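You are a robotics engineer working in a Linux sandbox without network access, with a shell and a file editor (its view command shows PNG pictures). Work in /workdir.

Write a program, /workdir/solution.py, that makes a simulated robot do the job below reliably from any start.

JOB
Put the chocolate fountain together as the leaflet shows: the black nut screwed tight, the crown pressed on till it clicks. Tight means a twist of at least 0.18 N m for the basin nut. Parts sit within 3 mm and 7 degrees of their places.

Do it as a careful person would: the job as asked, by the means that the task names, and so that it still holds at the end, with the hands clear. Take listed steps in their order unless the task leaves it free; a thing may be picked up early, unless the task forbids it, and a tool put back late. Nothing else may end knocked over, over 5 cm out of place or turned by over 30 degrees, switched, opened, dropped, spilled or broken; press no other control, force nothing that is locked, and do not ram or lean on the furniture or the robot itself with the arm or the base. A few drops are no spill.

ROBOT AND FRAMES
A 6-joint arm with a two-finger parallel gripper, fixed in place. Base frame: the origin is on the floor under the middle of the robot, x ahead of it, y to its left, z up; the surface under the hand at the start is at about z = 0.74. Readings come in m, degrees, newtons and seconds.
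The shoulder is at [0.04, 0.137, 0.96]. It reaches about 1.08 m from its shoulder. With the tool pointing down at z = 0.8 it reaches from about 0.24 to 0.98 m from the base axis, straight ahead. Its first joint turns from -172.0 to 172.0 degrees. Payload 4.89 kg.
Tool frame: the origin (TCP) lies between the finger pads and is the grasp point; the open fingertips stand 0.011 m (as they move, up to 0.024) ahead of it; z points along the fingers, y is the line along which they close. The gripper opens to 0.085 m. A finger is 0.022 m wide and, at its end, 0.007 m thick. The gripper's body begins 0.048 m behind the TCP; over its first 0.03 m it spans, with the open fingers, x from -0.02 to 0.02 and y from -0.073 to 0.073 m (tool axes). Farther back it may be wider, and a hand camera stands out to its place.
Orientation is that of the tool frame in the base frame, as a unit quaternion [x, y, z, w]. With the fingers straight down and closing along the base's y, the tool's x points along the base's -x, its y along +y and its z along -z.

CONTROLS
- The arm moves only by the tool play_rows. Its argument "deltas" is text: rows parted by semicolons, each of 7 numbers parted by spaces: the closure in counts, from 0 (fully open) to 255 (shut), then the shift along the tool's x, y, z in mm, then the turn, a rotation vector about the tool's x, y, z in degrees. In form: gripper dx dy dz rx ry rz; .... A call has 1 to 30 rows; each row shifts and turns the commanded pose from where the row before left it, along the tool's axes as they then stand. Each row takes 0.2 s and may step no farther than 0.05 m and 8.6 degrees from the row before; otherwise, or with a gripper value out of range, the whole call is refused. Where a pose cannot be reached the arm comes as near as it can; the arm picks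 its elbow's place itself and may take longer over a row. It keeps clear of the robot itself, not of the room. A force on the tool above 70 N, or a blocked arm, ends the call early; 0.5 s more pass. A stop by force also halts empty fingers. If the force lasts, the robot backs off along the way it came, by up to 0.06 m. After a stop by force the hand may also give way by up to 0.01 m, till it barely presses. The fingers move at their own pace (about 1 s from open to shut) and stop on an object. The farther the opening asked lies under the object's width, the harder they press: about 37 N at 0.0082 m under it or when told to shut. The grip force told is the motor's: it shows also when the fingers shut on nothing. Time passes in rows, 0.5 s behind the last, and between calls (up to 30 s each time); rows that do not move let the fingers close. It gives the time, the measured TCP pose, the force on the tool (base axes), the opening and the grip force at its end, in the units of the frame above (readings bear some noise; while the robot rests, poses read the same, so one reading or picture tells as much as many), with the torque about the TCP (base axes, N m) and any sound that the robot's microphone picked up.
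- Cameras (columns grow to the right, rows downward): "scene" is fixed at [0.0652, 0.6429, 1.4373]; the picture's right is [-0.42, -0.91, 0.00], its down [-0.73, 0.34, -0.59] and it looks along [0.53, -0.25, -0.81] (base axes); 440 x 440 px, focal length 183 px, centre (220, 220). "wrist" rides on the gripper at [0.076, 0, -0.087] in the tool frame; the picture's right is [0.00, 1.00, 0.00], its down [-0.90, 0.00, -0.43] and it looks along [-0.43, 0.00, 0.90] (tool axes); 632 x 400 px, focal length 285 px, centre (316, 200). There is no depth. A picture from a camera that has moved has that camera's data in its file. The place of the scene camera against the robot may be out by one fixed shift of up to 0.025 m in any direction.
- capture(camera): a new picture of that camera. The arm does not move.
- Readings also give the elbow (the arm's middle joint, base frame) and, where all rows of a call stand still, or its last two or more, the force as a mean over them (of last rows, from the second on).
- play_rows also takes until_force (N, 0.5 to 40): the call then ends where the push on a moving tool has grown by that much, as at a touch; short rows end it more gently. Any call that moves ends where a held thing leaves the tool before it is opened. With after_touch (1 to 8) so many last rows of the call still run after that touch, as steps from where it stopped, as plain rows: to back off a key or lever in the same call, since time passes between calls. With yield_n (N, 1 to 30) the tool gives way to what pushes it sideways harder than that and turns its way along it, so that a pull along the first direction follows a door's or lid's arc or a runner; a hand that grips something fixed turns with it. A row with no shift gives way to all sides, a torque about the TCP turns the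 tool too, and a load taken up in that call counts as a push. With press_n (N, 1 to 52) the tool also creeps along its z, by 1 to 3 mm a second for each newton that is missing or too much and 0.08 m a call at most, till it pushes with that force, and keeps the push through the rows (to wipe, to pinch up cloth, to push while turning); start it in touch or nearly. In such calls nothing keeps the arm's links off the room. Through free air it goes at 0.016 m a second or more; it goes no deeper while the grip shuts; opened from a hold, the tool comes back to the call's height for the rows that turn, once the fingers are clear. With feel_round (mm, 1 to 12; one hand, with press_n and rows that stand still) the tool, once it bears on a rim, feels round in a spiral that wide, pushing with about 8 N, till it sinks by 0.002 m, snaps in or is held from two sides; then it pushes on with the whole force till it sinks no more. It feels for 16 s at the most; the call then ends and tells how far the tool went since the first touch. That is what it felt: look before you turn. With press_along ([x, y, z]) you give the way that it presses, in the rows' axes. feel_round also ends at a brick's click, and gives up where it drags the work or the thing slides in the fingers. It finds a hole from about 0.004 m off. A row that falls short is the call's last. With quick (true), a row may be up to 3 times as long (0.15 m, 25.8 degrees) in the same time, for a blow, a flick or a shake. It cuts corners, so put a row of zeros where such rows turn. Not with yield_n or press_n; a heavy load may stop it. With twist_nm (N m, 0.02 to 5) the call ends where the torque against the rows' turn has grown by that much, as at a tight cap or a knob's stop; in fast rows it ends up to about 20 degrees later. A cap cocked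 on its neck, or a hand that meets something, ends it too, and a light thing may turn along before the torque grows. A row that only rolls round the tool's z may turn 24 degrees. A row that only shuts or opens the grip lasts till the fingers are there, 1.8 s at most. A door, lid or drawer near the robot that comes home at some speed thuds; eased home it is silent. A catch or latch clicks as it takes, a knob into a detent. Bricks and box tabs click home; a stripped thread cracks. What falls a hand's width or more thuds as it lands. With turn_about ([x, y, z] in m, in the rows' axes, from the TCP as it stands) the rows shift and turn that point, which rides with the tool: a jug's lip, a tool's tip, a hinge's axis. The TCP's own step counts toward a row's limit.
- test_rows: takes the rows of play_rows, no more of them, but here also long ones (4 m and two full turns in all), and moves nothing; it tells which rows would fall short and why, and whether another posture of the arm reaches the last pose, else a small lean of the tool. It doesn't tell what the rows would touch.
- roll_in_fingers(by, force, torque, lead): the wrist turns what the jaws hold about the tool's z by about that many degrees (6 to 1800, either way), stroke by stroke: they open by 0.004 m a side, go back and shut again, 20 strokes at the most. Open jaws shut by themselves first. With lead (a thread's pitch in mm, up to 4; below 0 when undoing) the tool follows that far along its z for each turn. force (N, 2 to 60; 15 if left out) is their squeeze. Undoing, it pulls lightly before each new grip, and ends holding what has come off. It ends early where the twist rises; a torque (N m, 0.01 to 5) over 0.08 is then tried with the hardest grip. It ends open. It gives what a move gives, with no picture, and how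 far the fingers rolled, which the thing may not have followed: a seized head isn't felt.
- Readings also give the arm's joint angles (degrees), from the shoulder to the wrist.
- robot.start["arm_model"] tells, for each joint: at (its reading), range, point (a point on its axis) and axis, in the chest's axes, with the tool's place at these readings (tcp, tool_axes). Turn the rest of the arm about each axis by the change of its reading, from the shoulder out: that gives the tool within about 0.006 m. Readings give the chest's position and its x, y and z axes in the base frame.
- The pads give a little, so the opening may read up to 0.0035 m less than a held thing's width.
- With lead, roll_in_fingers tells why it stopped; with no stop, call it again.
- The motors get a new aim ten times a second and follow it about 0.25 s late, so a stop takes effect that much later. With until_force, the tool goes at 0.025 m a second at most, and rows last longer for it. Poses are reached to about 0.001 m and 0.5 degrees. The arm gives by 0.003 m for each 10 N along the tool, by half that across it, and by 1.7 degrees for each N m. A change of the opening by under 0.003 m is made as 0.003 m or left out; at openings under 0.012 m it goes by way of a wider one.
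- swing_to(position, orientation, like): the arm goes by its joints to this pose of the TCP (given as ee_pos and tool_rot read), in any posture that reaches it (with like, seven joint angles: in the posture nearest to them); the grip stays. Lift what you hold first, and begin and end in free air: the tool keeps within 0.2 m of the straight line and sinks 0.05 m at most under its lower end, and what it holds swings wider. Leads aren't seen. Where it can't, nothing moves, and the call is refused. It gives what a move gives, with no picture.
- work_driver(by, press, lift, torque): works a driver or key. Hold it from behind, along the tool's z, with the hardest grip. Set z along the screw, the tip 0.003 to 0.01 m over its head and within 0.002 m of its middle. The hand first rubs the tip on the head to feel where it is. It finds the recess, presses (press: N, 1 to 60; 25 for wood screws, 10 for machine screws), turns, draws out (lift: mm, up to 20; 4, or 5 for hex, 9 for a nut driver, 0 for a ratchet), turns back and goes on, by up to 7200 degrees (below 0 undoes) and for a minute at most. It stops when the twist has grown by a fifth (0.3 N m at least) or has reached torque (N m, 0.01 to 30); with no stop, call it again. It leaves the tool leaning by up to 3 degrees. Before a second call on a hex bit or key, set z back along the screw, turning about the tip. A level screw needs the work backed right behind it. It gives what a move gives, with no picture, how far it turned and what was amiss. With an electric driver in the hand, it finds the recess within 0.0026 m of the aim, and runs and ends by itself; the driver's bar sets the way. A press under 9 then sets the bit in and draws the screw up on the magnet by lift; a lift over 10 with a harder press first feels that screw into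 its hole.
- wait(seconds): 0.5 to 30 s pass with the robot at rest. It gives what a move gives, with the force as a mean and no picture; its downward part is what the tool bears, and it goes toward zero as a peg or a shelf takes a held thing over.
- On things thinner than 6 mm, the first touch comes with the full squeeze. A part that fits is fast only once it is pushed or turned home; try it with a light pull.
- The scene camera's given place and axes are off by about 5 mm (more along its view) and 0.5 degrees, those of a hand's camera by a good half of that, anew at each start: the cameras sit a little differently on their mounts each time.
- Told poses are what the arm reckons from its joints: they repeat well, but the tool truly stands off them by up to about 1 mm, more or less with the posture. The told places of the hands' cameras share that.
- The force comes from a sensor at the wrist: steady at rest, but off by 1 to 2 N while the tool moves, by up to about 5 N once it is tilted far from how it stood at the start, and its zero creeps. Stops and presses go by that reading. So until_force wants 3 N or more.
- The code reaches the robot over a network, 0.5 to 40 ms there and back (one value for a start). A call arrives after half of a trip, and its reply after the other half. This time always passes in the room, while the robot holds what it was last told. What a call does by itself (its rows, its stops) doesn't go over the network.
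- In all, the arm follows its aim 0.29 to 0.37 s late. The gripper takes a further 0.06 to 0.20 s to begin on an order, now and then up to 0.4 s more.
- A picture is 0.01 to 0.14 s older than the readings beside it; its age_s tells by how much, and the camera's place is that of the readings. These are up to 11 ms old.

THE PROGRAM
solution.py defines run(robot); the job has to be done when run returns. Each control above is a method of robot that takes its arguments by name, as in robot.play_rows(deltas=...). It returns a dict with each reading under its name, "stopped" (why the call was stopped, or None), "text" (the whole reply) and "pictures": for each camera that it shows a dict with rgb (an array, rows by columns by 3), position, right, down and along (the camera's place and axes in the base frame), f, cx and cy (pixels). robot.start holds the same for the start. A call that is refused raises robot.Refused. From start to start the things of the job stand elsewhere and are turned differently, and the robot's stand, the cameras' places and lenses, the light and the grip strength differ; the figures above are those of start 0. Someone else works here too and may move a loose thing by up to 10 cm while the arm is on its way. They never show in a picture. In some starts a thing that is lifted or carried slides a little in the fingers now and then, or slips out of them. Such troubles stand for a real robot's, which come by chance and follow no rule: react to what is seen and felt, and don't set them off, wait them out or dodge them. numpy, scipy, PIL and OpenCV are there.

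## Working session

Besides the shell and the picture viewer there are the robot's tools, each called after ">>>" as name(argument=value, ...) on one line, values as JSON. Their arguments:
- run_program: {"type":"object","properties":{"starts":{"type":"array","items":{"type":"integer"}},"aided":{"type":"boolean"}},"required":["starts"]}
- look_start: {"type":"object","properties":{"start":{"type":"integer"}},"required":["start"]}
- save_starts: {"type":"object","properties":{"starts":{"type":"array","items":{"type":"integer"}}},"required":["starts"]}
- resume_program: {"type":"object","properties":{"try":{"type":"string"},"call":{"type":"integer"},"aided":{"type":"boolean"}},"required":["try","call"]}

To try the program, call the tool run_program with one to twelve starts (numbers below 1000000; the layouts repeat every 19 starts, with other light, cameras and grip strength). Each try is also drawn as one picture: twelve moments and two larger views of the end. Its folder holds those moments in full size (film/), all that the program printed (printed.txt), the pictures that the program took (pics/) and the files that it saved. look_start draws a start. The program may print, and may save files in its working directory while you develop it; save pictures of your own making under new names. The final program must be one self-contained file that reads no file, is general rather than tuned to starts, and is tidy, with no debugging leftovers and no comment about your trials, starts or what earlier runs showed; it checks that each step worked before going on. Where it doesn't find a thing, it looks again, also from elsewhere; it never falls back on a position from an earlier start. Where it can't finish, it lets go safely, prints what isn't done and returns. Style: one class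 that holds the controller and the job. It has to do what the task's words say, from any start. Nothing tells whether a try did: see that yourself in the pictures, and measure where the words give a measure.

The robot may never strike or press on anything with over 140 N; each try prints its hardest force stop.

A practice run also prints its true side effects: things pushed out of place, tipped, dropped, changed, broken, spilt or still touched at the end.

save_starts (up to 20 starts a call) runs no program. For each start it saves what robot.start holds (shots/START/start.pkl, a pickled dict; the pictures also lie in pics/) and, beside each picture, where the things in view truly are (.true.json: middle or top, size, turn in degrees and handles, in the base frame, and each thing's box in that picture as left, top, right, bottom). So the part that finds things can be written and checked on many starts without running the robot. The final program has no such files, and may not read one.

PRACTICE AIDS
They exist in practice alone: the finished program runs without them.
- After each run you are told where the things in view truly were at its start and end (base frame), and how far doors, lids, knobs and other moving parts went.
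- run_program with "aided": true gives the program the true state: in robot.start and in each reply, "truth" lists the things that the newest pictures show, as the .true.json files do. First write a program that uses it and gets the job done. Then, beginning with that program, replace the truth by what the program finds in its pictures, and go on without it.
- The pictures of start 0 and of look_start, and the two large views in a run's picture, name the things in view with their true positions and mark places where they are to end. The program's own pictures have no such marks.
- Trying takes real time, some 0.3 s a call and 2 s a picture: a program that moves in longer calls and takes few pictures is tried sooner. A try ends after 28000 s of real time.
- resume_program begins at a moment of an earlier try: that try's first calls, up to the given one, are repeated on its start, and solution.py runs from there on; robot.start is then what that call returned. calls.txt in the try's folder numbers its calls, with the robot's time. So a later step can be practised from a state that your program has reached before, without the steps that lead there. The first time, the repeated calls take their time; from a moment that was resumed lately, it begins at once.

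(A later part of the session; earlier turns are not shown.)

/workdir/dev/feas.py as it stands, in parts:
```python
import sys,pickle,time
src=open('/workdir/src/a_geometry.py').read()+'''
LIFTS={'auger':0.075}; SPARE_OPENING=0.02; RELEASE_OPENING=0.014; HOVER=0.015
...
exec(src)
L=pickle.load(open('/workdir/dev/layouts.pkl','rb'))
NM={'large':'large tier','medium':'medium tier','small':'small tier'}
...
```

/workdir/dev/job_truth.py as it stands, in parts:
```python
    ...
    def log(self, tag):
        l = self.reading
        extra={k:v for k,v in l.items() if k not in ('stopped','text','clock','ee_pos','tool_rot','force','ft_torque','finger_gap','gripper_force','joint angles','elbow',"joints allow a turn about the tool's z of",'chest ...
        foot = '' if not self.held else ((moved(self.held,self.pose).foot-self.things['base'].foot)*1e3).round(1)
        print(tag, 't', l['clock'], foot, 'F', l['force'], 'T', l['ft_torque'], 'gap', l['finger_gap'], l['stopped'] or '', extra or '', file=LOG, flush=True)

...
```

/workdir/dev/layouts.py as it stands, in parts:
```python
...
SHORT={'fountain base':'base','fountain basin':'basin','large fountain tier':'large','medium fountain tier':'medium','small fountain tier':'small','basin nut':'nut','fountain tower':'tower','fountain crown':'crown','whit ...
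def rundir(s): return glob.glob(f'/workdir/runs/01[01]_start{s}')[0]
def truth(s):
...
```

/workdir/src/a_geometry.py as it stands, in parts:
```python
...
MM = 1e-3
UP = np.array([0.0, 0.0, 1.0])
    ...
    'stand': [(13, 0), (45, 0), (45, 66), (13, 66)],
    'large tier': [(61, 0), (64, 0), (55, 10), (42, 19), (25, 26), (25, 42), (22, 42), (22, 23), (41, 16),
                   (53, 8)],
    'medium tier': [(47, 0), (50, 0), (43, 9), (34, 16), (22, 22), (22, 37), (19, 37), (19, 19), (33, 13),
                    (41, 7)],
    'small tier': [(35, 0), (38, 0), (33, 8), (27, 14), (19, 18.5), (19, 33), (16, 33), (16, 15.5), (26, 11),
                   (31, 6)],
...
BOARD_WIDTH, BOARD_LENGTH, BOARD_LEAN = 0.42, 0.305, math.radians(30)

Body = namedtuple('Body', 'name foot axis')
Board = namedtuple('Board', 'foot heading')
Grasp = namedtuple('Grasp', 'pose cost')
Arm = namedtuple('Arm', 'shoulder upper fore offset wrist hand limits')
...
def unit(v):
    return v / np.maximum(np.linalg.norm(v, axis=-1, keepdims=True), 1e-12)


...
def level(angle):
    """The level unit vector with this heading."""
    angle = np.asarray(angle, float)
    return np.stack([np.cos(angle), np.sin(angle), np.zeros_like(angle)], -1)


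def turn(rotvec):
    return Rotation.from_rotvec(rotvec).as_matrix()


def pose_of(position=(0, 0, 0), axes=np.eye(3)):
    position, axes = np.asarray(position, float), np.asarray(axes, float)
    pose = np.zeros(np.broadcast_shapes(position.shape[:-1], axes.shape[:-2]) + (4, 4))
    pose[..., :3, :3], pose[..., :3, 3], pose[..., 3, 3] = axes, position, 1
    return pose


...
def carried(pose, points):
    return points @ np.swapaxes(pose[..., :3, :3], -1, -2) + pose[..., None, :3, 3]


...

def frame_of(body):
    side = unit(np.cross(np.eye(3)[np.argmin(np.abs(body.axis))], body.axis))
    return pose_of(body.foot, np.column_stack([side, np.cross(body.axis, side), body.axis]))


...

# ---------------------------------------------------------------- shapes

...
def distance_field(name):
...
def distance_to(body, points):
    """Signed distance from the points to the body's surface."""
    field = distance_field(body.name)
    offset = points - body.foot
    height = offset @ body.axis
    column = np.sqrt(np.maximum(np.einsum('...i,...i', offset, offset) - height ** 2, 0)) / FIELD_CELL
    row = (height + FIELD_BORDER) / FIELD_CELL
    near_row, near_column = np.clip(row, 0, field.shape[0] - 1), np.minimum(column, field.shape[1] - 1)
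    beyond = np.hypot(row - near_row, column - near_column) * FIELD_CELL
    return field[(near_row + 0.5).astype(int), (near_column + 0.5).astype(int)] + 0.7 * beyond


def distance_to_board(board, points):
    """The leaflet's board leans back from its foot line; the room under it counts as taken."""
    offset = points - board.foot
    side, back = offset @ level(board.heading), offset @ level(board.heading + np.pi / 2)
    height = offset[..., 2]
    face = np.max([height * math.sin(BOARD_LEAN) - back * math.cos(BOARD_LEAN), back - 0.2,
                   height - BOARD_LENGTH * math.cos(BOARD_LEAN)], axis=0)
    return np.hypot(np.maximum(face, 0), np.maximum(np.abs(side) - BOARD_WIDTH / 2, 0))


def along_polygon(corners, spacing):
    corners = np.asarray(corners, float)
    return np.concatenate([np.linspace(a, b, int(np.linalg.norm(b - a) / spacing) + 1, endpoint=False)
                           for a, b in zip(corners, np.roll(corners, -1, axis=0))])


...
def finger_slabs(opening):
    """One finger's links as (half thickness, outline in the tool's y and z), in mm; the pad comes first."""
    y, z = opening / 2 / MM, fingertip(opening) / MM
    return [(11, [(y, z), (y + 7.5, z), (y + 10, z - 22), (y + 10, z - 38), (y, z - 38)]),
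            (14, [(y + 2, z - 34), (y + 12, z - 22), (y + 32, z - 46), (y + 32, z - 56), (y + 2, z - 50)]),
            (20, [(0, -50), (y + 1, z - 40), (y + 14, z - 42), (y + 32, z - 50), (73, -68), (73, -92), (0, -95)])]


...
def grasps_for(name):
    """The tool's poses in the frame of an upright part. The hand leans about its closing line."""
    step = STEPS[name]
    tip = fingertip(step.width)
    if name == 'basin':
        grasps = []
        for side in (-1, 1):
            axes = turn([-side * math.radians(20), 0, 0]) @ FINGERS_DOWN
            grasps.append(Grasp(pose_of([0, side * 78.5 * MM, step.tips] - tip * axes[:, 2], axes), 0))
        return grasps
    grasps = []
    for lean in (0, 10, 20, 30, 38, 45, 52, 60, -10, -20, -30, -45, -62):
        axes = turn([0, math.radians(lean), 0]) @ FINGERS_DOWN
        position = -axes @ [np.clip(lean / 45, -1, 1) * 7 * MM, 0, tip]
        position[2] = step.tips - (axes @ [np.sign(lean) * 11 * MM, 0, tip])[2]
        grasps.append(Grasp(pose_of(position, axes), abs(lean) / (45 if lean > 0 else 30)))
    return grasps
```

View /workdir/dev/m2.png

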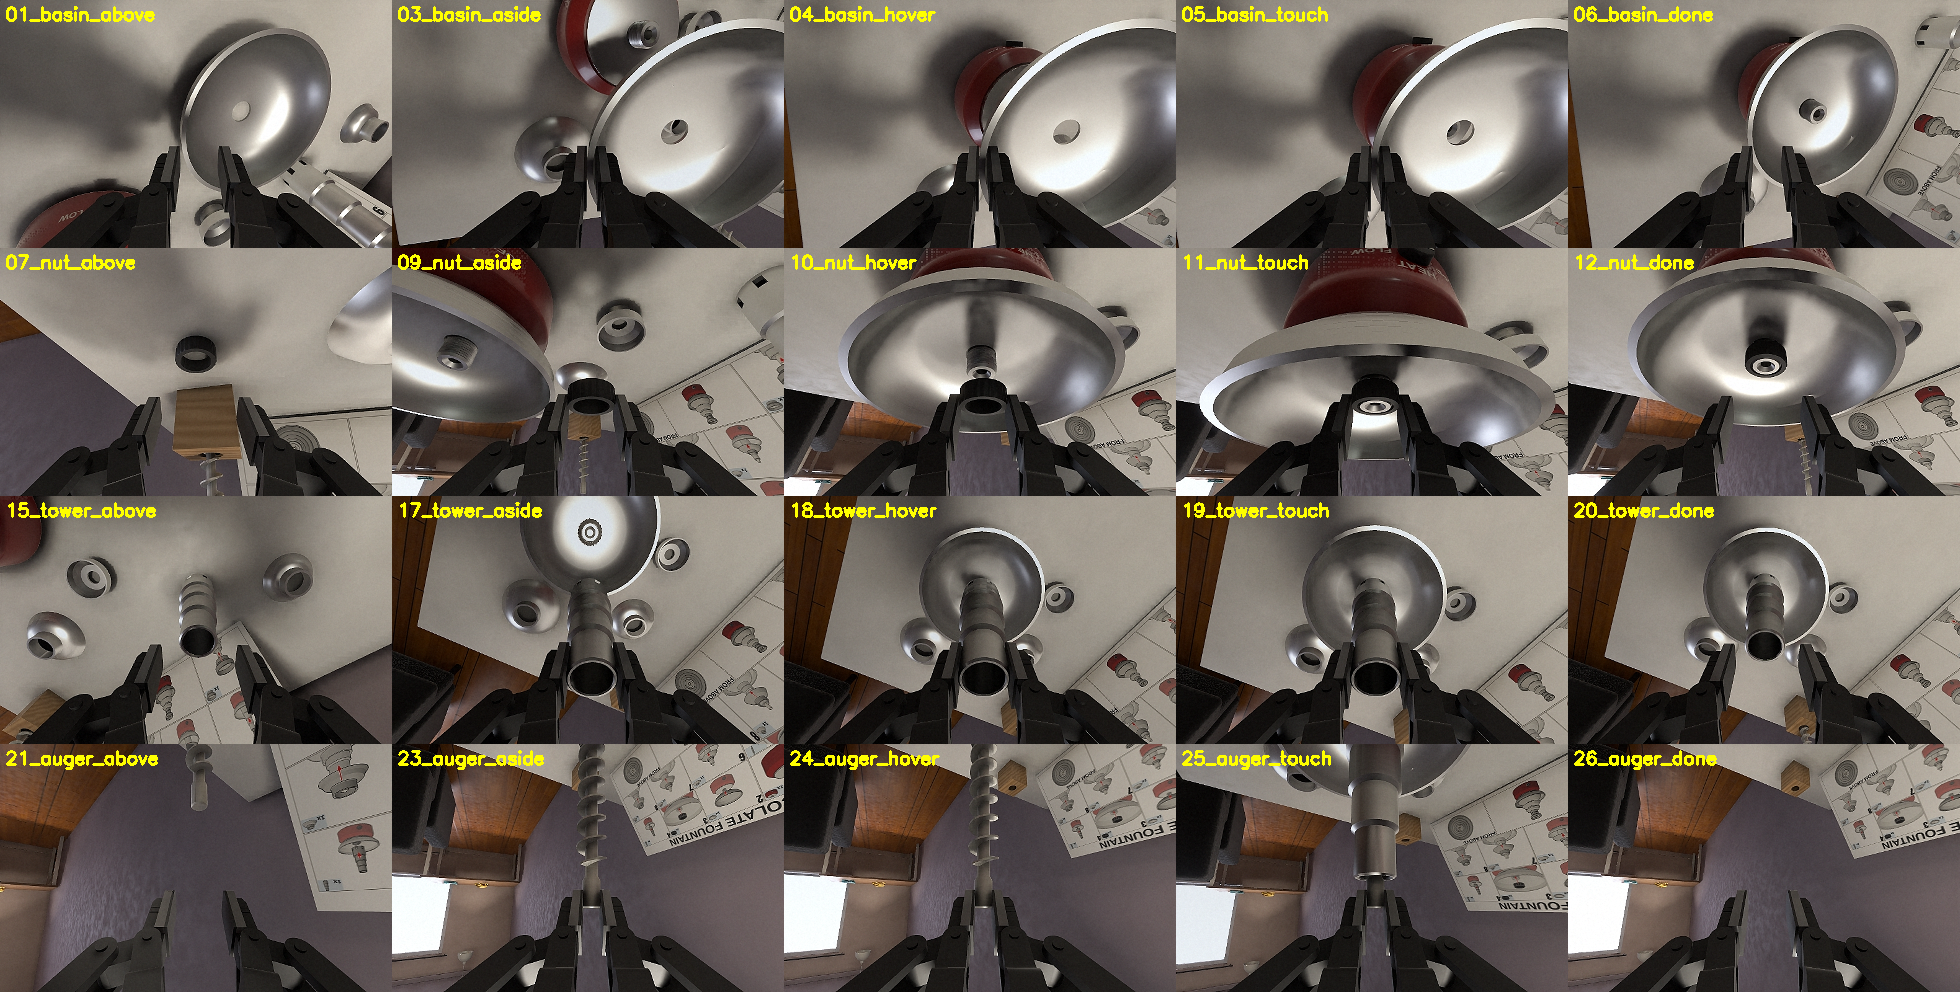

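View /workdir/dev/m.png

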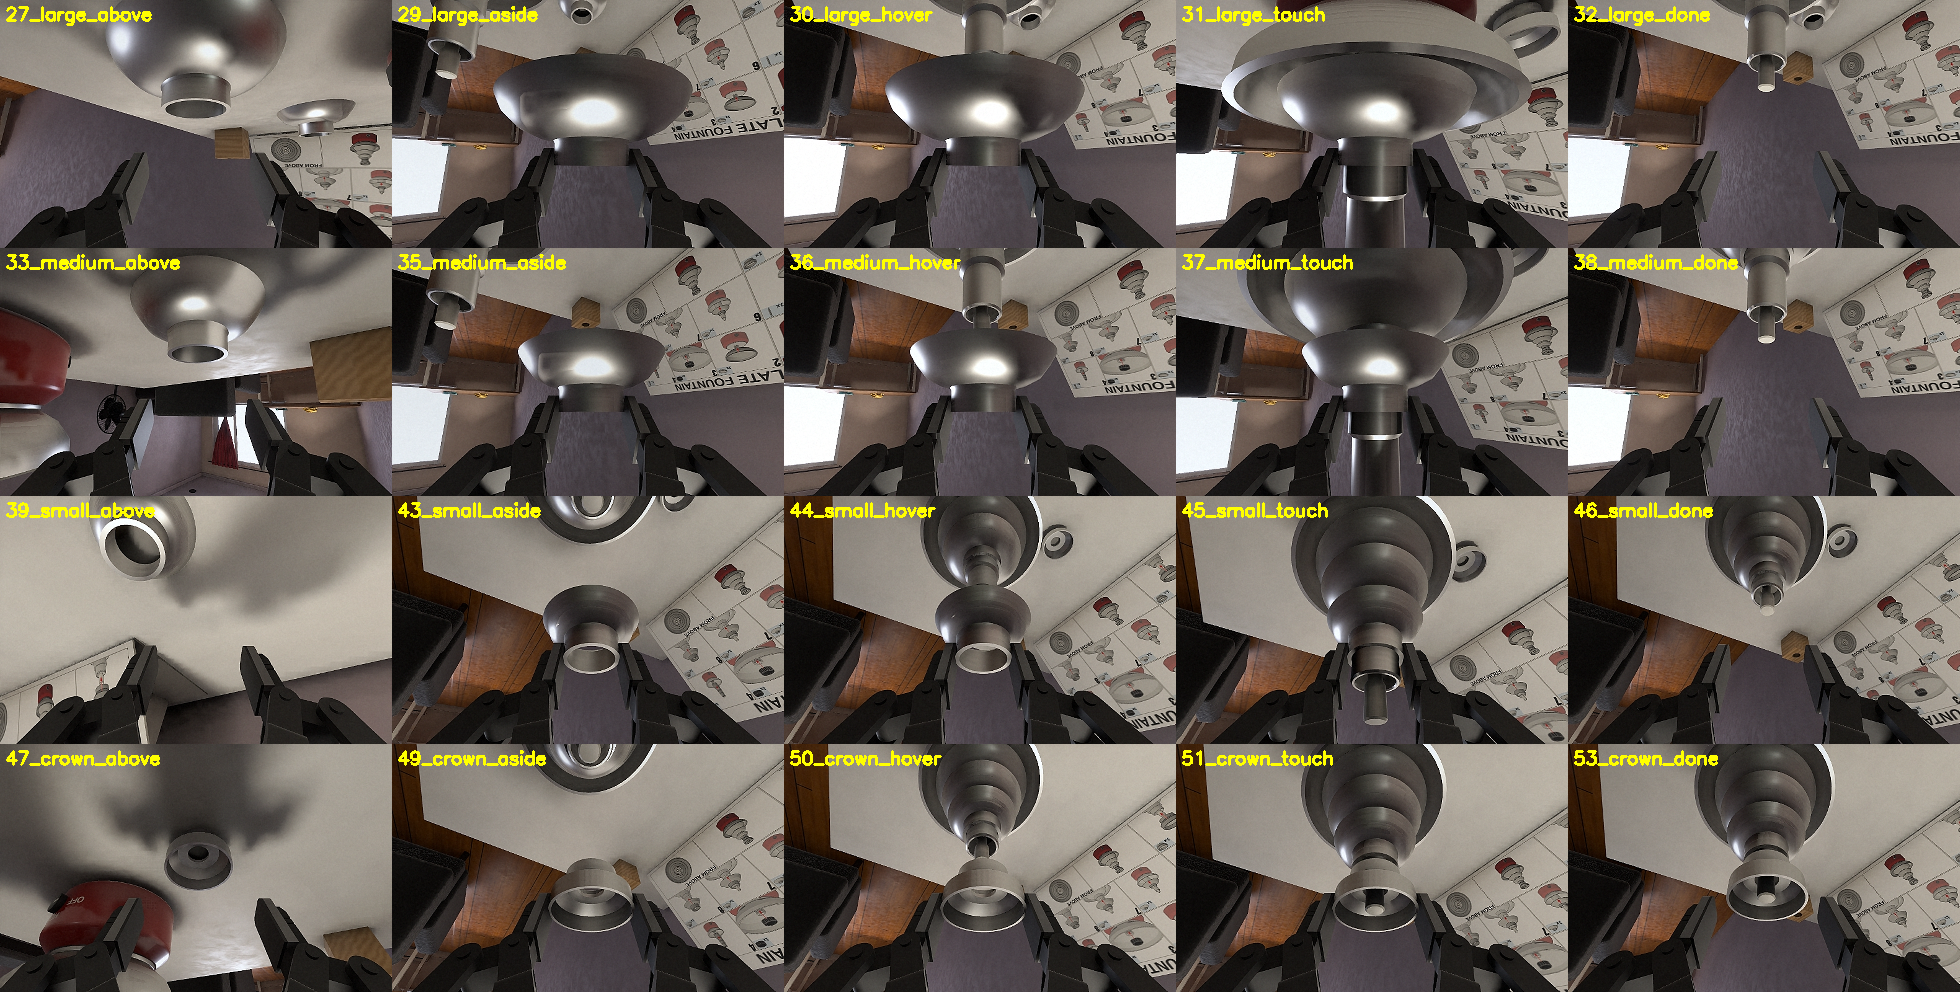

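```bash
cd /workdir; python3 - <<'E'
import re
s=open('src/a_geometry.py').read()
s=s.replace('''Body = namedtuple('Body', 'name foot axis')
Board = namedtuple('Board', 'foot heading')
''','''# A body's frame has its origin in the middle of its foot and its z along its axis.
Body = namedtuple('Body', 'name pose')
''')
a=s.index('def frame_of(body)'); b=s.index('# ---------------------------------------------------------------- shapes')
s=s[:a]+'''def nudge(twist):
    """The pose for a small shift and turn."""
    twist = np.asarray(twist, float)
    return pose_of(twist[..., :3], turn(twist[..., 3:]))


def foot_of(body):
    return body.pose[:3, 3]


def moved(body, by):
    return Body(body.name, by @ body.pose)


'''+s[b:]
s=s.replace('''    field = distance_field(body.name)
    offset = points - body.foot
    height = offset @ body.axis
''','''    offset = points - foot_of(body)
    if body.name == 'leaflet':
        return distance_to_board(offset @ body.pose[:3, :3])
    field = distance_field(body.name)
    height = offset @ body.pose[:3, 2]
''')
a=s.index('def distance_to_board'); b=s.index('def along_polygon')
s=s[:a]+'''def distance_to_board(points):
    """The leaflet's board leans back from its foot line; the room under it counts as taken."""
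    side, back, height = np.moveaxis(points, -1, 0)
    gaps = np.array([np.max([height * math.sin(BOARD_LEAN) - back * math.cos(BOARD_LEAN), back - 0.2,
                             height - BOARD_LENGTH * math.cos(BOARD_LEAN)], axis=0), np.abs(side) - BOARD_WIDTH / 2])
    return np.hypot(*np.maximum(gaps, 0)) + np.minimum(gaps.max(0), 0)


'''+s[b:]
s=s.replace("-side * math.radians(20)","-side * math.radians(9)")
open('src/a_geometry.py','w').write(s)
E
cat > src/b_vision.py <<'E'


# ---------------------------------------------------------------- edges in pictures

# The edges that show, in mm: rings as (radius, height), upright walls as (radius, bottom, top).
RINGS = {
    'base': [(70, 57), (54, 75), (10.3, 97), (7.3, 97)],
    'basin': [(84.3, 43), (80, 43), (12.7, 3)],
    'nut': [(17, 0), (17, 13), (12.3, 13)],
    'tower': [(24.5, 0), (24.5, 52), (21.5, 55), (21.5, 88), (18.5, 91), (18.5, 121), (15.5, 124), (15.5, 157),
              (12.5, 158)],
    'auger': [(6.5, 178), (6.5, 156)],
    'stand': [(13, 66)],
    'large tier': [(64, 0), (25, 26), (25, 42), (22, 42), (22, 23)],
    'medium tier': [(50, 0), (22, 22), (22, 37), (19, 37), (19, 19)],
    'small tier': [(38, 0), (19, 18.5), (19, 33), (16, 33), (16, 15.5)],
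    'crown': [(19, 0), (28, 17), (28, 32), (26, 32), (18.8, 13), (9, 13)],
}
WALLS = {
    'base': [(70, 8, 57), (12, 78, 95)],
    'nut': [(17, 0, 13)],
    'tower': [(24.5, 0, 52), (21.5, 55, 88), (18.5, 91, 121), (15.5, 124, 157)],
    'auger': [(6.5, 156, 178), (5, 16, 156)],
    'large tier': [(25, 26, 42)],
    'medium tier': [(22, 22, 37)],
    'small tier': [(19, 18.5, 33)],
    'crown': [(19, 0, 10), (28, 17, 32)],
}
STAND_TOP = [(-32, -32, 66), (32, -32, 66), (32, 32, 66), (-32, 32, 66)]

# camera: its pose as told; slopes: the brightness gradients; ridges: thin edges by their doubled direction.
View = namedtuple('View', 'camera tool opening focal centre rgb slopes ridges')


def make_view(picture, tool, opening):
    axes = Rotation.from_matrix(np.column_stack([picture['right'], picture['down'], picture['along']])).as_matrix()
    light = np.log(picture['rgb'].astype(np.float32) + 12)
    dx, dy = (ndimage.gaussian_filter(light, (0.8, 0.8, 0), order=order) for order in ((0, 1, 0), (1, 0, 0)))
    doubled = ((dx + 1j * dy) ** 2).mean(-1)
    strength, angle = np.sqrt(np.abs(doubled)), np.angle(doubled) / 2
    rows, columns = np.indices(strength.shape, np.float32)
    near, far = ([cv2.remap(strength, columns + d * np.cos(angle), rows + d * np.sin(angle), cv2.INTER_LINEAR)
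                  for d in (-reach, reach)] for reach in (1, 3))
    sharp = np.maximum(strength - np.minimum(*far), 0) * (strength >= np.maximum(*near))
    ridges = np.exp(2j * angle) * sharp ** 4 / (sharp ** 4 + (0.008 + 1.5 * np.median(strength)) ** 4)
    return View(pose_of(picture['position'], axes), tool, opening, picture['f'],
                np.array([picture['cx'], picture['cy']]) - 0.5, picture['rgb'], np.dstack([dx, dy]),
                np.dstack([ridges.real, ridges.imag]).astype(np.float32))


def project(view, points):
    local = (points - view.camera[:3, 3]) @ view.camera[:3, :3]
    return local[..., :2] / np.maximum(local[..., 2:], 1e-4) * view.focal + view.centre


def sample(image, pixels):
    """The image's values at the pixels; zero outside it."""
    flat = np.clip(pixels, -10, 10000).reshape(-1, 2).astype(np.float32)
    padded = np.pad(flat, ((0, -len(flat) % 512 or 512), (0, 0))).reshape(-1, 512, 2)
    values = cv2.remap(image, padded, None, cv2.INTER_LINEAR).reshape(-1, *image.shape[2:])
    return values[:len(flat)].reshape(pixels.shape[:-1] + image.shape[2:])


def free_pixels(view):
    """One where the fingers aren't in the way."""
    mask = np.zeros(view.rgb.shape[:2], np.uint8)
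    mask[4:-14, 4:-4] = 1
    for half, outline in finger_slabs(view.opening):
        for side in (-1, 1):
            corners = np.array([(x, side * y, z) for y, z in outline for x in (-half, half)]) * MM
            hull = cv2.convexHull(project(view, carried(view.tool, corners)).astype(np.int32))
            cv2.fillConvexPoly(mask, hull, 0)
            cv2.polylines(mask, [hull], True, 0, 6)
    return mask


def edges_of(body, view, spacing):
    """Points on the body's edges as the view has them, `spacing` pixels apart, and the edges' directions."""
    eye = (view.camera[:3, 3] - foot_of(body)) @ body.pose[:3, :3] / MM
    lines, points, tangents = [], [], []

    def count(length, middle):
        return int(length * view.focal / spacing / max(np.linalg.norm(eye - middle), 80)) + 3

    for radius, height in RINGS.get(body.name, ()):
        angles = np.linspace(0, 2 * np.pi, count(2 * np.pi * radius, height * UP) + 5, endpoint=False)
        points.append(radius * level(angles) + height * UP)
        tangents.append(level(angles + np.pi / 2))
    for radius, bottom, top in WALLS.get(body.name, ()):
        if math.hypot(*eye[:2]) > 1.2 * radius:
            for side in (-1, 1):
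                out = radius * level(math.atan2(eye[1], eye[0]) + side * math.acos(radius / math.hypot(*eye[:2])))
                lines.append((out + bottom * UP, out + top * UP))
    if body.name == 'stand':
        lines += zip(np.array(STAND_TOP, float), np.roll(STAND_TOP, 1, axis=0))
    if body.name == 'leaflet':
        across, top = np.array([BOARD_WIDTH / 2, 0, 0]), BOARD_LENGTH * np.array([0, math.sin(BOARD_LEAN), math.cos(BOARD_LEAN)])
        corners = np.array([-across, across, across + top, top - across]) / MM
        lines += zip(corners, np.roll(corners, 1, axis=0))
    for a, b in lines:
        middle = (a + b) / 2
        run = np.linspace(a, b, count(np.linalg.norm(np.cross(b - a, unit(eye - middle))), middle))[1:-1]
        points.append(run)
        tangents.append(np.broadcast_to(unit(b - a), run.shape))
    return carried(body.pose, np.concatenate(points) * MM), np.concatenate(tangents) @ body.pose[:3, :3].T


def in_sight(points, eye, bodies):
    """Which points no body hides from the eye, by marching along their rays."""
    clear = np.ones(len(points), bool)
    rays, lengths = unit(eye - points), np.linalg.norm(eye - points, axis=1)
    for body in bodies:
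        live, gone = np.flatnonzero(clear), np.full(clear.sum(), 1.2 * MM)
        while len(live):
            gap = distance_to(body, points[live] + gone[:, None] * rays[live])
            clear[live[gap < -0.6 * MM]] = False
            gone += np.maximum(gap, 1.2 * MM + 0.01 * gone)
            going = (gap >= -0.6 * MM) & (gone < lengths[live])
            live, gone = live[going], gone[going]
    return clear


def visible_edges(view, bodies, others=(), spacing=4):
    """The bodies' edge points that the view shows, with their pixels and the edges' normals in the picture."""
    free, found = free_pixels(view), []
    for body in bodies:
        points, tangents = edges_of(body, view, spacing)
        keep = sample(free, project(view, points)) > 0
        hiding = [other for other in (*bodies, *others) if other is not body or body.name not in ('auger', 'leaflet')]
        keep[keep] = in_sight(points[keep], view.camera[:3, 3], hiding)
        found.append(np.hstack([points, tangents])[keep])
    points, tangents = np.hsplit(np.concatenate(found), 2)
    pixels = project(view, points)
    return points, pixels, unit(project(view, points + 1e-4 * tangents) - pixels) @ [[0, -1], [1, 0]]


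def pixel_rates(view, points, normals):
    """How many pixels each edge moves along its normal for a metre's shift of its point."""
    local = (points - view.camera[:3, 3]) @ view.camera[:3, :3]
    rates = np.column_stack([normals, -(normals * local[:, :2]).sum(1) / local[:, 2]]) * view.focal / local[:, 2:]
    return rates @ view.camera[:3, :3].T


def twist_rates(points, rates, frame):
    return np.hstack([rates @ frame[:3, :3], np.cross(points - frame[:3, 3], rates) @ frame[:3, :3]])


def edge_offsets(view, pixels, normals, reach):
    """How far along its normal the picture's edge lies from each pixel, and a weight for it (zero for none)."""
    steps = np.arange(-reach - 0.5, reach + 0.51, 0.5)
    slopes = sample(view.slopes, pixels[:, None] + steps[:, None] * normals[:, None])
    nx, ny = normals[:, None, :1], normals[:, None, 1:]
    across = np.sqrt(((slopes[..., :3] * nx + slopes[..., 3:] * ny) ** 2).mean(-1))
    along = np.sqrt(((slopes[..., :3] * ny - slopes[..., 3:] * nx) ** 2).mean(-1))
    before, here, after = across[:, :-2], across[:, 1:-1], across[:, 2:]
    trust = (here > before) * (here >= after) * here ** 2 / (here ** 2 + 8 * along[:, 1:-1] ** 2 + 0.02 ** 2)
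    best = np.arange(len(pixels)), np.argmax(trust * np.sqrt(here) * np.exp(-(steps[1:-1] / reach) ** 2), axis=1)
    curve = np.minimum(before[best] - 2 * here[best] + after[best], -1e-9)
    return steps[1:-1][best[1]] + np.clip(0.25 * (before[best] - after[best]) / curve, -0.25, 0.25), trust[best]


def robust_solve(rates, offsets, trust, spread, so_far, scale):
    """The change of some unknowns that lays the edges on the picture's; `spread` is how far they may be off."""
    free = np.asarray(spread) > 0
    rates, stiffness = rates[:, free], (1.5 / np.asarray(spread)[free]) ** 2
    change, weights = np.zeros(len(free)), trust
    for _ in range(6):
        change[free] = np.linalg.solve((rates.T * weights) @ rates + np.diag(stiffness),
                                       (rates.T * weights) @ offsets - stiffness * so_far[free])
        weights = trust / (1 + ((offsets - rates @ change[free]) / scale) ** 2)
    return change


def agreement(view, pixels, normals, blur):
    """About 1 where the picture has an edge with this normal within `blur` pixels, about 0 in clutter."""
    ridges = sample(cv2.GaussianBlur(view.ridges, (0, 0), blur) * (2.5 * blur), pixels)
    nx, ny = normals.T
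    return np.minimum(ridges[..., 0] * (nx ** 2 - ny ** 2) + ridges[..., 1] * 2 * nx * ny, 1)


def support(sights, bodies):
    """The share of the bodies' edges that the pictures bear out, and on how many points that rests.

    A sight is a view together with the other bodies that may be in the way in it.
    """
    total = count = 0
    for view, others in sights:
        _, pixels, normals = visible_edges(view, bodies, others)
        total, count = total + agreement(view, pixels, normals, 1.0).sum(), count + len(pixels)
    return total / (count + 10), count


def best_twist(sights, bodies, twists, blur):
    """The bodies after that one of the twists (in the first body's frame) which suits the pictures best."""
    frame = bodies[0].pose
    moves = frame @ nudge(twists) @ np.linalg.inv(frame)
    total, count = np.zeros(len(moves)), np.zeros(len(moves))
    for view, others in sights:
        points, _, normals = visible_edges(view, bodies, others, spacing=7)
        pixels = project(view, carried(moves, points))
        shown = sample(free_pixels(view), pixels) > 0
        total, count = total + (agreement(view, pixels, normals, blur) * shown).sum(1), count + shown.sum(1)
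    return [moved(body, moves[np.argmax(total / (count + 0.3 * count.max() + 1))]) for body in bodies]


def refine(sights, bodies, spread, reaches=(3, 2, 1.5)):
    """The bodies, moved as one till their edges lie on those of the pictures."""
    so_far = np.zeros(6)
    for reach in reaches:
        frame, rows = bodies[0].pose, []
        for view, others in sights:
            points, pixels, normals = visible_edges(view, bodies, others)
            rows.append((twist_rates(points, pixel_rates(view, points, normals), frame),
                         *edge_offsets(view, pixels, normals, reach)))
        change = robust_solve(*map(np.concatenate, zip(*rows)), spread, so_far, reach / 3)
        so_far += change
        bodies = [moved(body, frame @ nudge(change) @ np.linalg.inv(frame)) for body in bodies]
    return bodies


def grid(*ranges):
    return np.stack(np.meshgrid(*[np.atleast_1d(values) for values in ranges], indexing='ij'), -1).reshape(-1, len(ranges))


def on_plane(view, pixels, height):
    rays = np.column_stack([(pixels - view.centre) / view.focal, np.ones(len(pixels))]) @ view.camera[:3, :3].T
    eye = view.camera[:3, 3]
    return eye[:2] + rays[:, :2] * ((height - eye[2]) / np.minimum(rays[:, 2], -1e-3))[:, None]


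def edge_pixels(view):
    """The picture's thin edges: pixels, normals and weights."""
    ridges = view.ridges @ [1, 1j] * free_pixels(view)
    rows, columns = np.nonzero(np.abs(ridges) > 0.2)
    return np.column_stack([columns, rows]), level(np.angle(ridges[rows, columns]) / 2)[:, :2], np.abs(ridges[rows, columns])


def ring_centres(views, rings, middle, reach, count):
    """The likeliest places of an upright axis with these rings (radius, z), by the votes of all edge pixels."""
    cell = 2 * MM
    bins = int(2 * reach / cell)
    corner = middle[:2] - reach
    votes = np.zeros((len(rings), bins, bins), np.float32)
    for view in views:
        pixels, normals, weights = edge_pixels(view)
        for tally, (radius, height) in zip(votes, rings):
            spots = on_plane(view, pixels, height)
            step = on_plane(view, pixels + normals @ [[0, 1], [-1, 0]], height) - spots
            share = weights * np.minimum(np.linalg.norm(step, axis=1), 2.5 * MM) / (2 * np.pi * radius)
            for side in (-radius, radius):
                cells = np.floor((spots + side * unit(step) @ [[0, 1], [-1, 0]] - corner) / cell).astype(int)
                inside = np.all((cells >= 0) & (cells < bins), axis=1)
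                np.add.at(tally, tuple(cells[inside].T), share[inside])
    total = 0
    for tally, (radius, _) in zip(votes, rings):
        blur = 1 + radius / 0.06
        peaks = (cv2.GaussianBlur(tally, (0, 0), blur) - cv2.GaussianBlur(tally, (0, 0), 4 * blur)) * blur ** 2
        total = total + np.sqrt(np.maximum(peaks, 0) * radius)
    tops = np.argwhere(total == ndimage.maximum_filter(total, 7))
    return corner + (tops[np.argsort(-total[tuple(tops.T)])[:count]] + 0.5) * cell
E
cat > dev/vis.py <<'E'
import sys,pickle,time,glob,os
exec(open('/workdir/src/a_geometry.py').read()+open('/workdir/src/b_vision.py').read())
L=pickle.load(open('/workdir/dev/layouts.pkl','rb'))
NM={'large':'large tier','medium':'medium tier','small':'small tier'}
def rundir(s): return glob.glob(f'/workdir/runs/01[01]_start{s}')[0]
def load(f):
    d=pickle.load(open(f,'rb'))
    tool=d['pose'] if 'pose' in d else pose_of(d['ee'],Rotation.from_quat(d['rot']).as_matrix())
    return make_view(d['pic'],tool,d.get('opening',0.085)),d
def true_bodies(l):
    out={}
    for k,(x,y,a) in L[l].items():
        a=np.radians(a)
        if 'leaf' in k: out[k]=Body('leaflet',pose_of(np.array([x,y,.74])-0.0965*level(a+np.pi/2),turn(a*UP)))
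        else: out[NM.get(k,k)]=Body(NM.get(k,k),pose_of([x,y,.74+(.006 if k=='auger' else 0)],turn(a*UP)))
    return out
def draw(view,bodies,others=(),sc=2):
    im=cv2.resize(view.rgb,None,fx=sc,fy=sc,interpolation=cv2.INTER_CUBIC)
    m=cv2.resize(free_pixels(view),None,fx=sc,fy=sc,interpolation=cv2.INTER_NEAREST); im[cv2.morphologyEx(m,cv2.MORPH_GRADIENT,np.ones((2,2)))>0]=(255,255,0)
    if bodies:
      _,px,n=visible_edges(view,bodies,others); o,t=edge_offsets(view,px,n,1.5)
      for p,oo,tt in zip(px,o,t):
        x,y=((p+.5)*sc-.5).round().astype(int); im[y:y+2,x:x+2]=(0,255,0) if tt>.3 and abs(oo)<.8 else (255,0,0)
    return im
def sheet(ims,cols,out='/workdir/dev/m.png'):
    ims=list(ims)
    while len(ims)%cols: ims.append(np.zeros_like(ims[0]))
    cv2.imwrite(out,np.vstack([np.hstack(ims[i:i+cols]) for i in range(0,len(ims),cols)])[:,:,::-1])
E
cat > dev/t1.py <<'E'
from vis import *
for s in range(19,38):
    t=time.time()
    V=[load(f'{rundir(s)}/{n}.pkl')[0] for n in 'v0 v1 v2 v3 v4 v5'.split()]; T=true_bodies(s%19); out=[]
    for name in RINGS:
        rings=[(r*MM,foot_of(T[name])[2]+z*MM) for r,z in RINGS[name]]
        c=ring_centres(V,rings,foot_of(T['base']),0.55,30); d=np.linalg.norm(c-foot_of(T[name])[:2],axis=1); k=np.flatnonzero(d<0.009)
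        out.append('%s %s'%(name[:3], '%d(%.0f)'%(k[0],d[k[0]]*1e3) if len(k) else '--'))
    print(s,' '.join(out),'%.1fs'%(time.time()-t))
v=V[4]; r=np.hypot(*np.moveaxis(v.ridges,-1,0))
sheet([draw(v,list(T.values()),sc=1.5),cv2.cvtColor(cv2.resize((r*255).astype(np.uint8),None,fx=1.5,fy=1.5),cv2.COLOR_GRAY2RGB)],2)
E
cd dev; python3 t1.py
```

```text
19 bas 0(3) bas 0(1) nut 0(5) tow 0(3) aug -- sta 24(6) lar 0(5) med 0(4) sma 0(3) cro 0(2) 3.2s
20 bas 0(1) bas 0(3) nut 8(2) tow 0(2) aug -- sta -- lar 0(4) med 0(3) sma 0(1) cro 0(2) 3.3s
21 bas 0(3) bas 0(5) nut 0(2) tow 0(4) aug -- sta -- lar 0(6) med 0(5) sma 0(5) cro 0(3) 3.4s
22 bas 0(6) bas 0(4) nut 0(6) tow 0(5) aug 8(6) sta 3(7) lar 0(7) med 0(5) sma 0(5) cro 0(5) 3.4s
23 bas 0(1) bas 0(2) nut 0(4) tow 0(2) aug -- sta 7(4) lar 0(3) med 0(2) sma 0(2) cro 0(2) 3.5s
24 bas 0(1) bas 0(1) nut 1(2) tow 0(1) aug -- sta 0(0) lar 0(2) med 0(1) sma 0(2) cro 0(2) 2.5s
25 bas 0(5) bas 0(3) nut 0(5) tow 0(6) aug 20(3) sta 22(4) lar 0(4) med 0(2) sma 0(4) cro 0(4) 1.9s
26 bas 0(3) bas 0(3) nut 0(5) tow 0(4) aug -- sta 3(6) lar 0(6) med 0(5) sma 0(5) cro 0(3) 2.3s
27 bas 0(1) bas 0(1) nut 0(3) tow 0(3) aug -- sta 5(4) lar 0(2) med 0(3) sma 0(3) cro 0(2) 2.0s
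28 bas 0(5) bas 0(5) nut 0(4) tow 1(5) aug -- sta 17(1) lar 0(2) med 0(2) sma 0(3) cro 0(6) 2.2s
29 bas 0(5) bas 0(4) nut 0(4) tow 0(4) aug -- sta 1(4) lar 0(3) med 0(5) sma 0(3) cro 0(4) 3.2s
30 bas 0(3) bas 0(2) nut 0(4) tow 0(4) aug -- sta 11(1) lar 0(2) med 0(2) sma 0(3) cro 0(3) 3.6s
31 bas 0(1) bas 0(2) nut 0(2) tow 0(4) aug 6(3) sta 6(3) lar 0(3) med 0(3) sma 0(3) cro 0(3) 3.0s
32 bas 0(1) bas 0(2) nut 0(0) tow 0(2) aug -- sta 0(1) lar 0(2) med 0(1) sma 0(2) cro 0(1) 3.2s
33 bas 0(5) bas 0(5) nut 0(5) tow 0(4) aug -- sta 3(2) lar 0(4) med 0(5) sma 0(4) cro 0(5) 3.4s
34 bas 0(6) bas 0(4) nut 0(5) tow 0(6) aug -- sta 15(8) lar 0(5) med 0(4) sma 0(6) cro 0(5) 3.1s
35 bas 0(1) bas 0(1) nut 0(3) tow 0(2) aug 26(4) sta 4(3) lar 0(1) med 0(1) sma 0(4) cro 0(3) 3.3s
36 bas 0(1) bas 0(2) nut 0(1) tow 0(0) aug -- sta 11(2) lar 0(2) med 0(1) sma 0(1) cro 0(1) 3.0s
37 bas 0(1) bas 0(3) nut 0(1) tow 0(2) aug -- sta 1(2) lar 0(0) med 0(1) sma 0(1) cro 0(2) 1.9s
```

View /workdir/dev/m.png

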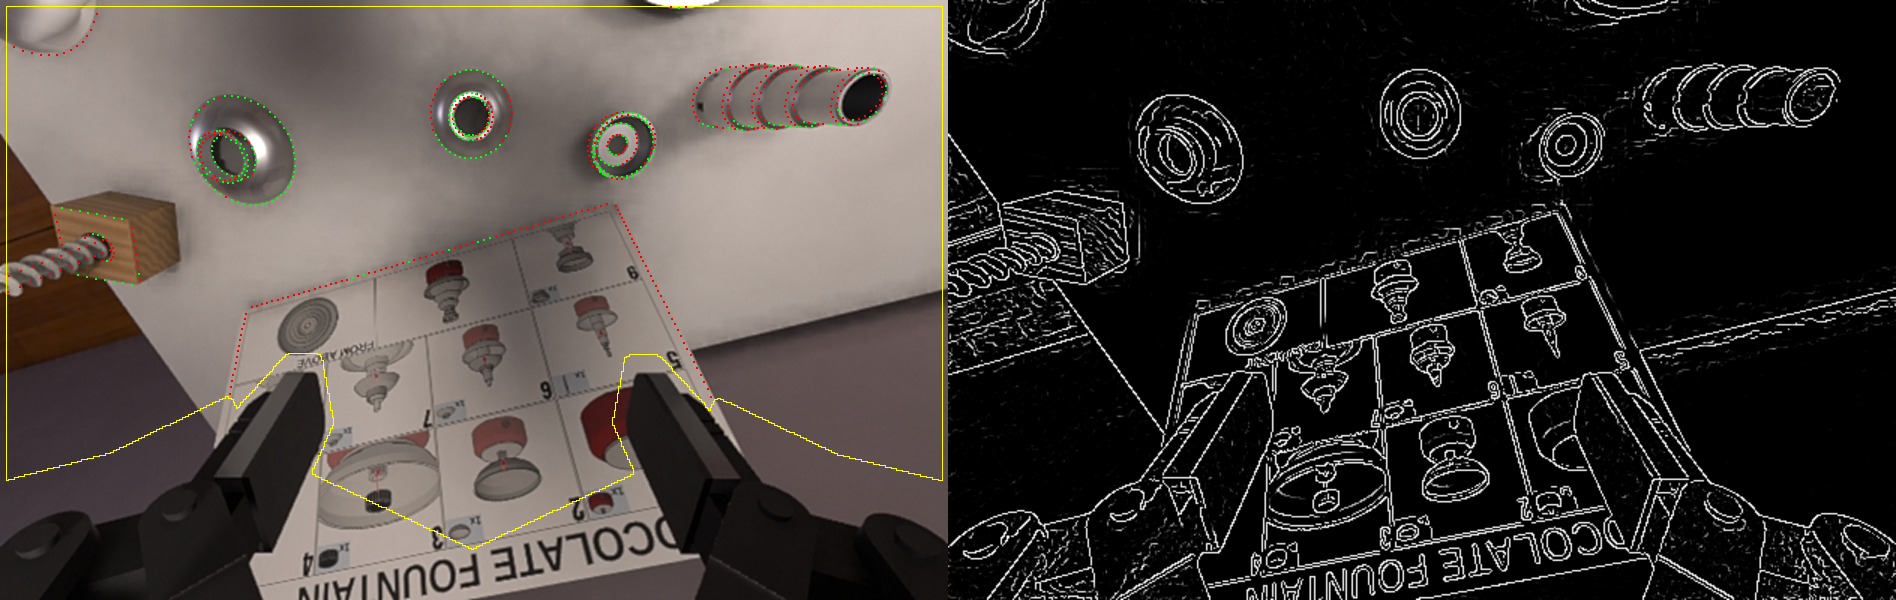

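```bash
cd /workdir; cat >> src/b_vision.py <<'E'


def calibrate(views, bodies):
    """Adjusts the camera's mount, the table's height and the bodies' places till all the views agree.

    Returns the correction of the mount and the bodies.
    """
    spread = np.r_[3 * MM, 3 * MM, 5 * MM, 0.006, 0.006, 0.006, 3 * MM, np.full(2 * len(bodies), 0.02)]
    so_far = np.zeros(len(spread))
    for reach in (6, 6, 4, 4, 3, 2, 2, 1.5, 1.5):
        rows = []
        for view in views:
            view = view._replace(camera=view.camera @ nudge(so_far[:6]))
            for index, body in enumerate(bodies):
                points, pixels, normals = visible_edges(view, [body], [other for other in bodies if other is not body])
                rates, row = pixel_rates(view, points, normals), np.zeros((len(points), len(spread)))
                row[:, :6], row[:, 6] = -twist_rates(points, rates, view.camera), rates[:, 2]
                row[:, 7 + 2 * index:9 + 2 * index] = rates[:, :2]
                rows.append((row, *edge_offsets(view, pixels, normals, reach)))
        change = robust_solve(*map(np.concatenate, zip(*rows)), spread, so_far, reach / 3)
        so_far += change
        bodies = [moved(body, pose_of([*shift, change[6]])) for body, shift in zip(bodies, change[7:].reshape(-1, 2))]
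    return nudge(so_far[:6]), bodies
E
cat > dev/t2.py <<'E'
from vis import *
from multiprocessing import Pool
def one(s):
    t=time.time()
    V=[load(f'{rundir(s)}/{n}.pkl')[0] for n in 'v0 v1 v2 v3 v4 v5 c0 c1 c2'.split()]; T=true_bodies(s%19)
    names=[n for n in RINGS if n not in('auger','stand')]; B=[]
    for name in names:
        rings=[(r*MM,foot_of(T[name])[2]+z*MM) for r,z in RINGS[name]]
        c=ring_centres(V[:6],rings,foot_of(T[name]),0.02,1)[0]; B.append(Body(name,pose_of([*c,.74])))
    m,B=calibrate(V,B)
    V=[v._replace(camera=v.camera@m) for v in V]
    err=np.array([foot_of(b)-foot_of(T[b.name]) for b in B])*1e3
    print(s,'mount',(m[:3,3]*1e3).round(1),np.degrees(Rotation.from_matrix(m[:3,:3]).as_rotvec()).round(2),'mean',err.mean(0).round(1),'max',np.abs(err-err.mean(0)).max().round(1),[round(float(support([(v,[o for o in B if o is not b]) for v in V],[b])[0]),2) for b in B],'%.1fs'%(time.time()-t),flush=True)
    return m,[tuple(b) for b in B]
if __name__=='__main__':
    cv2.setNumThreads(1)
    R=Pool(2).map(one,range(19,38),1); pickle.dump(dict(zip(range(19,38),R)),open('cal.pkl','wb'))
E
cd dev; OMP_NUM_THREADS=1 OPENBLAS_NUM_THREADS=1 python3 t2.py
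```

```text
19 mount [-1.4 -1.3 -4. ] [-0.13 -0.2   0.05] mean [ 0.2 -0.5 -0.5] max 1.6 [0.75, 0.74, 0.51, 0.62, 0.65, 0.64, 0.66, 0.68] 3.5s
20 mount [-1.6  0.7 -1.2] [ 0.27 -0.07  0.08] mean [ 0.7 -1.5 -0.6] max 1.8 [0.78, 0.74, 0.51, 0.63, 0.73, 0.67, 0.71, 0.6] 4.8s
21 mount [ 1.7 -2.1  1.7] [-0.03 -0.21 -0.05] mean [0.5 0.9 1.7] max 0.7 [0.79, 0.79, 0.65, 0.66, 0.76, 0.66, 0.7, 0.66] 3.6s
22 mount [ 4.3 -0.6  1.2] [ 0.07 -0.03  0.14] mean [ 0.6 -0.9  0.6] max 0.9 [0.77, 0.8, 0.6, 0.57, 0.68, 0.67, 0.67, 0.62] 4.1s
23 mount [ 0.9 -1.5 -1.3] [-0.05  0.01 -0.07] mean [ 0.9 -0.9  0.1] max 0.8 [0.79, 0.82, 0.6, 0.67, 0.74, 0.72, 0.65, 0.67] 5.2s
24 mount [ 3.6  0.1 -0.2] [-0.22 -0.36  0.22] mean [-0.9  0.7  0.3] max 0.9 [0.76, 0.75, 0.36, 0.62, 0.7, 0.71, 0.65, 0.61] 3.5s
25 mount [1.5 0.  4.7] [-0.38 -0.18 -0.27] mean [ 0.8 -0.7  1.5] max 0.6 [0.75, 0.74, 0.58, 0.56, 0.6, 0.64, 0.64, 0.61] 3.7s
26 mount [-1.  -1.7 -3. ] [0.08 0.04 0.09] mean [ 0.7  1.4 -0. ] max 0.7 [0.74, 0.73, 0.53, 0.52, 0.71, 0.69, 0.7, 0.65] 5.0s
27 mount [-0.3  0.4  1.8] [ 0.24 -0.17  0.56] mean [-0.4 -0.1 -0.7] max 0.6 [0.75, 0.77, 0.61, 0.67, 0.67, 0.67, 0.66, 0.69] 3.6s
28 mount [-1.5  1.   5.7] [-0.17 -0.23 -0.22] mean [ 0.3 -0.4  1.4] max 1.0 [0.74, 0.75, 0.56, 0.65, 0.68, 0.65, 0.63, 0.68] 3.8s
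29 mount [2.9 0.4 0.1] [-0.22 -0.13 -0.16] mean [-0.1 -1.4 -0.3] max 0.6 [0.77, 0.82, 0.56, 0.67, 0.72, 0.68, 0.68, 0.62] 3.8s
30 mount [-2.5  1.3  3.7] [ 0.02  0.17 -0.07] mean [-1.1 -0.1  0.7] max 0.7 [0.74, 0.76, 0.54, 0.65, 0.59, 0.7, 0.64, 0.65] 3.4s
31 mount [ 0.1  1.3 -1.2] [ 0.14  0.01 -0.26] mean [ 1.7 -1.1 -0.7] max 1.2 [0.66, 0.65, 0.47, 0.56, 0.65, 0.59, 0.65, 0.52] 3.7s
32 mount [-1.4 -0.2  0.6] [-0.02  0.06 -0.08] mean [0.8 1.  0.2] max 0.8 [0.71, 0.74, 0.57, 0.52, 0.67, 0.66, 0.64, 0.65] 3.5s
33 mount [-2.5  0.9  1.5] [-0.11 -0.28  0.02] mean [ 0.2 -2.4  0.8] max 0.8 [0.8, 0.79, 0.65, 0.66, 0.71, 0.69, 0.7, 0.66] 3.6s
34 mount [-2.4 -4.1 -5.9] [-0.15 -0.11  0.05] mean [-0.5  0.4  0. ] max 0.5 [0.74, 0.77, 0.62, 0.56, 0.65, 0.63, 0.66, 0.58] 3.5s
35 mount [1.3 0.  2.7] [ 0.02 -0.06 -0.16] mean [0.9 0.9 0.4] max 1.1 [0.78, 0.78, 0.53, 0.61, 0.67, 0.7, 0.62, 0.63] 3.5s
36 mount [ 0.7 -0.4 -4.7] [-0.14  0.06 -0.01] mean [-0.6  1.  -2. ] max 0.4 [0.8, 0.76, 0.64, 0.63, 0.7, 0.71, 0.69, 0.64] 3.5s
37 mount [-0.8 -0.   1.8] [ 0.05  0.05 -0.17] mean [-0.   0.3  0.4] max 0.6 [0.79, 0.71, 0.57, 0.67, 0.66, 0.68, 0.65, 0.63] 3.7s
```

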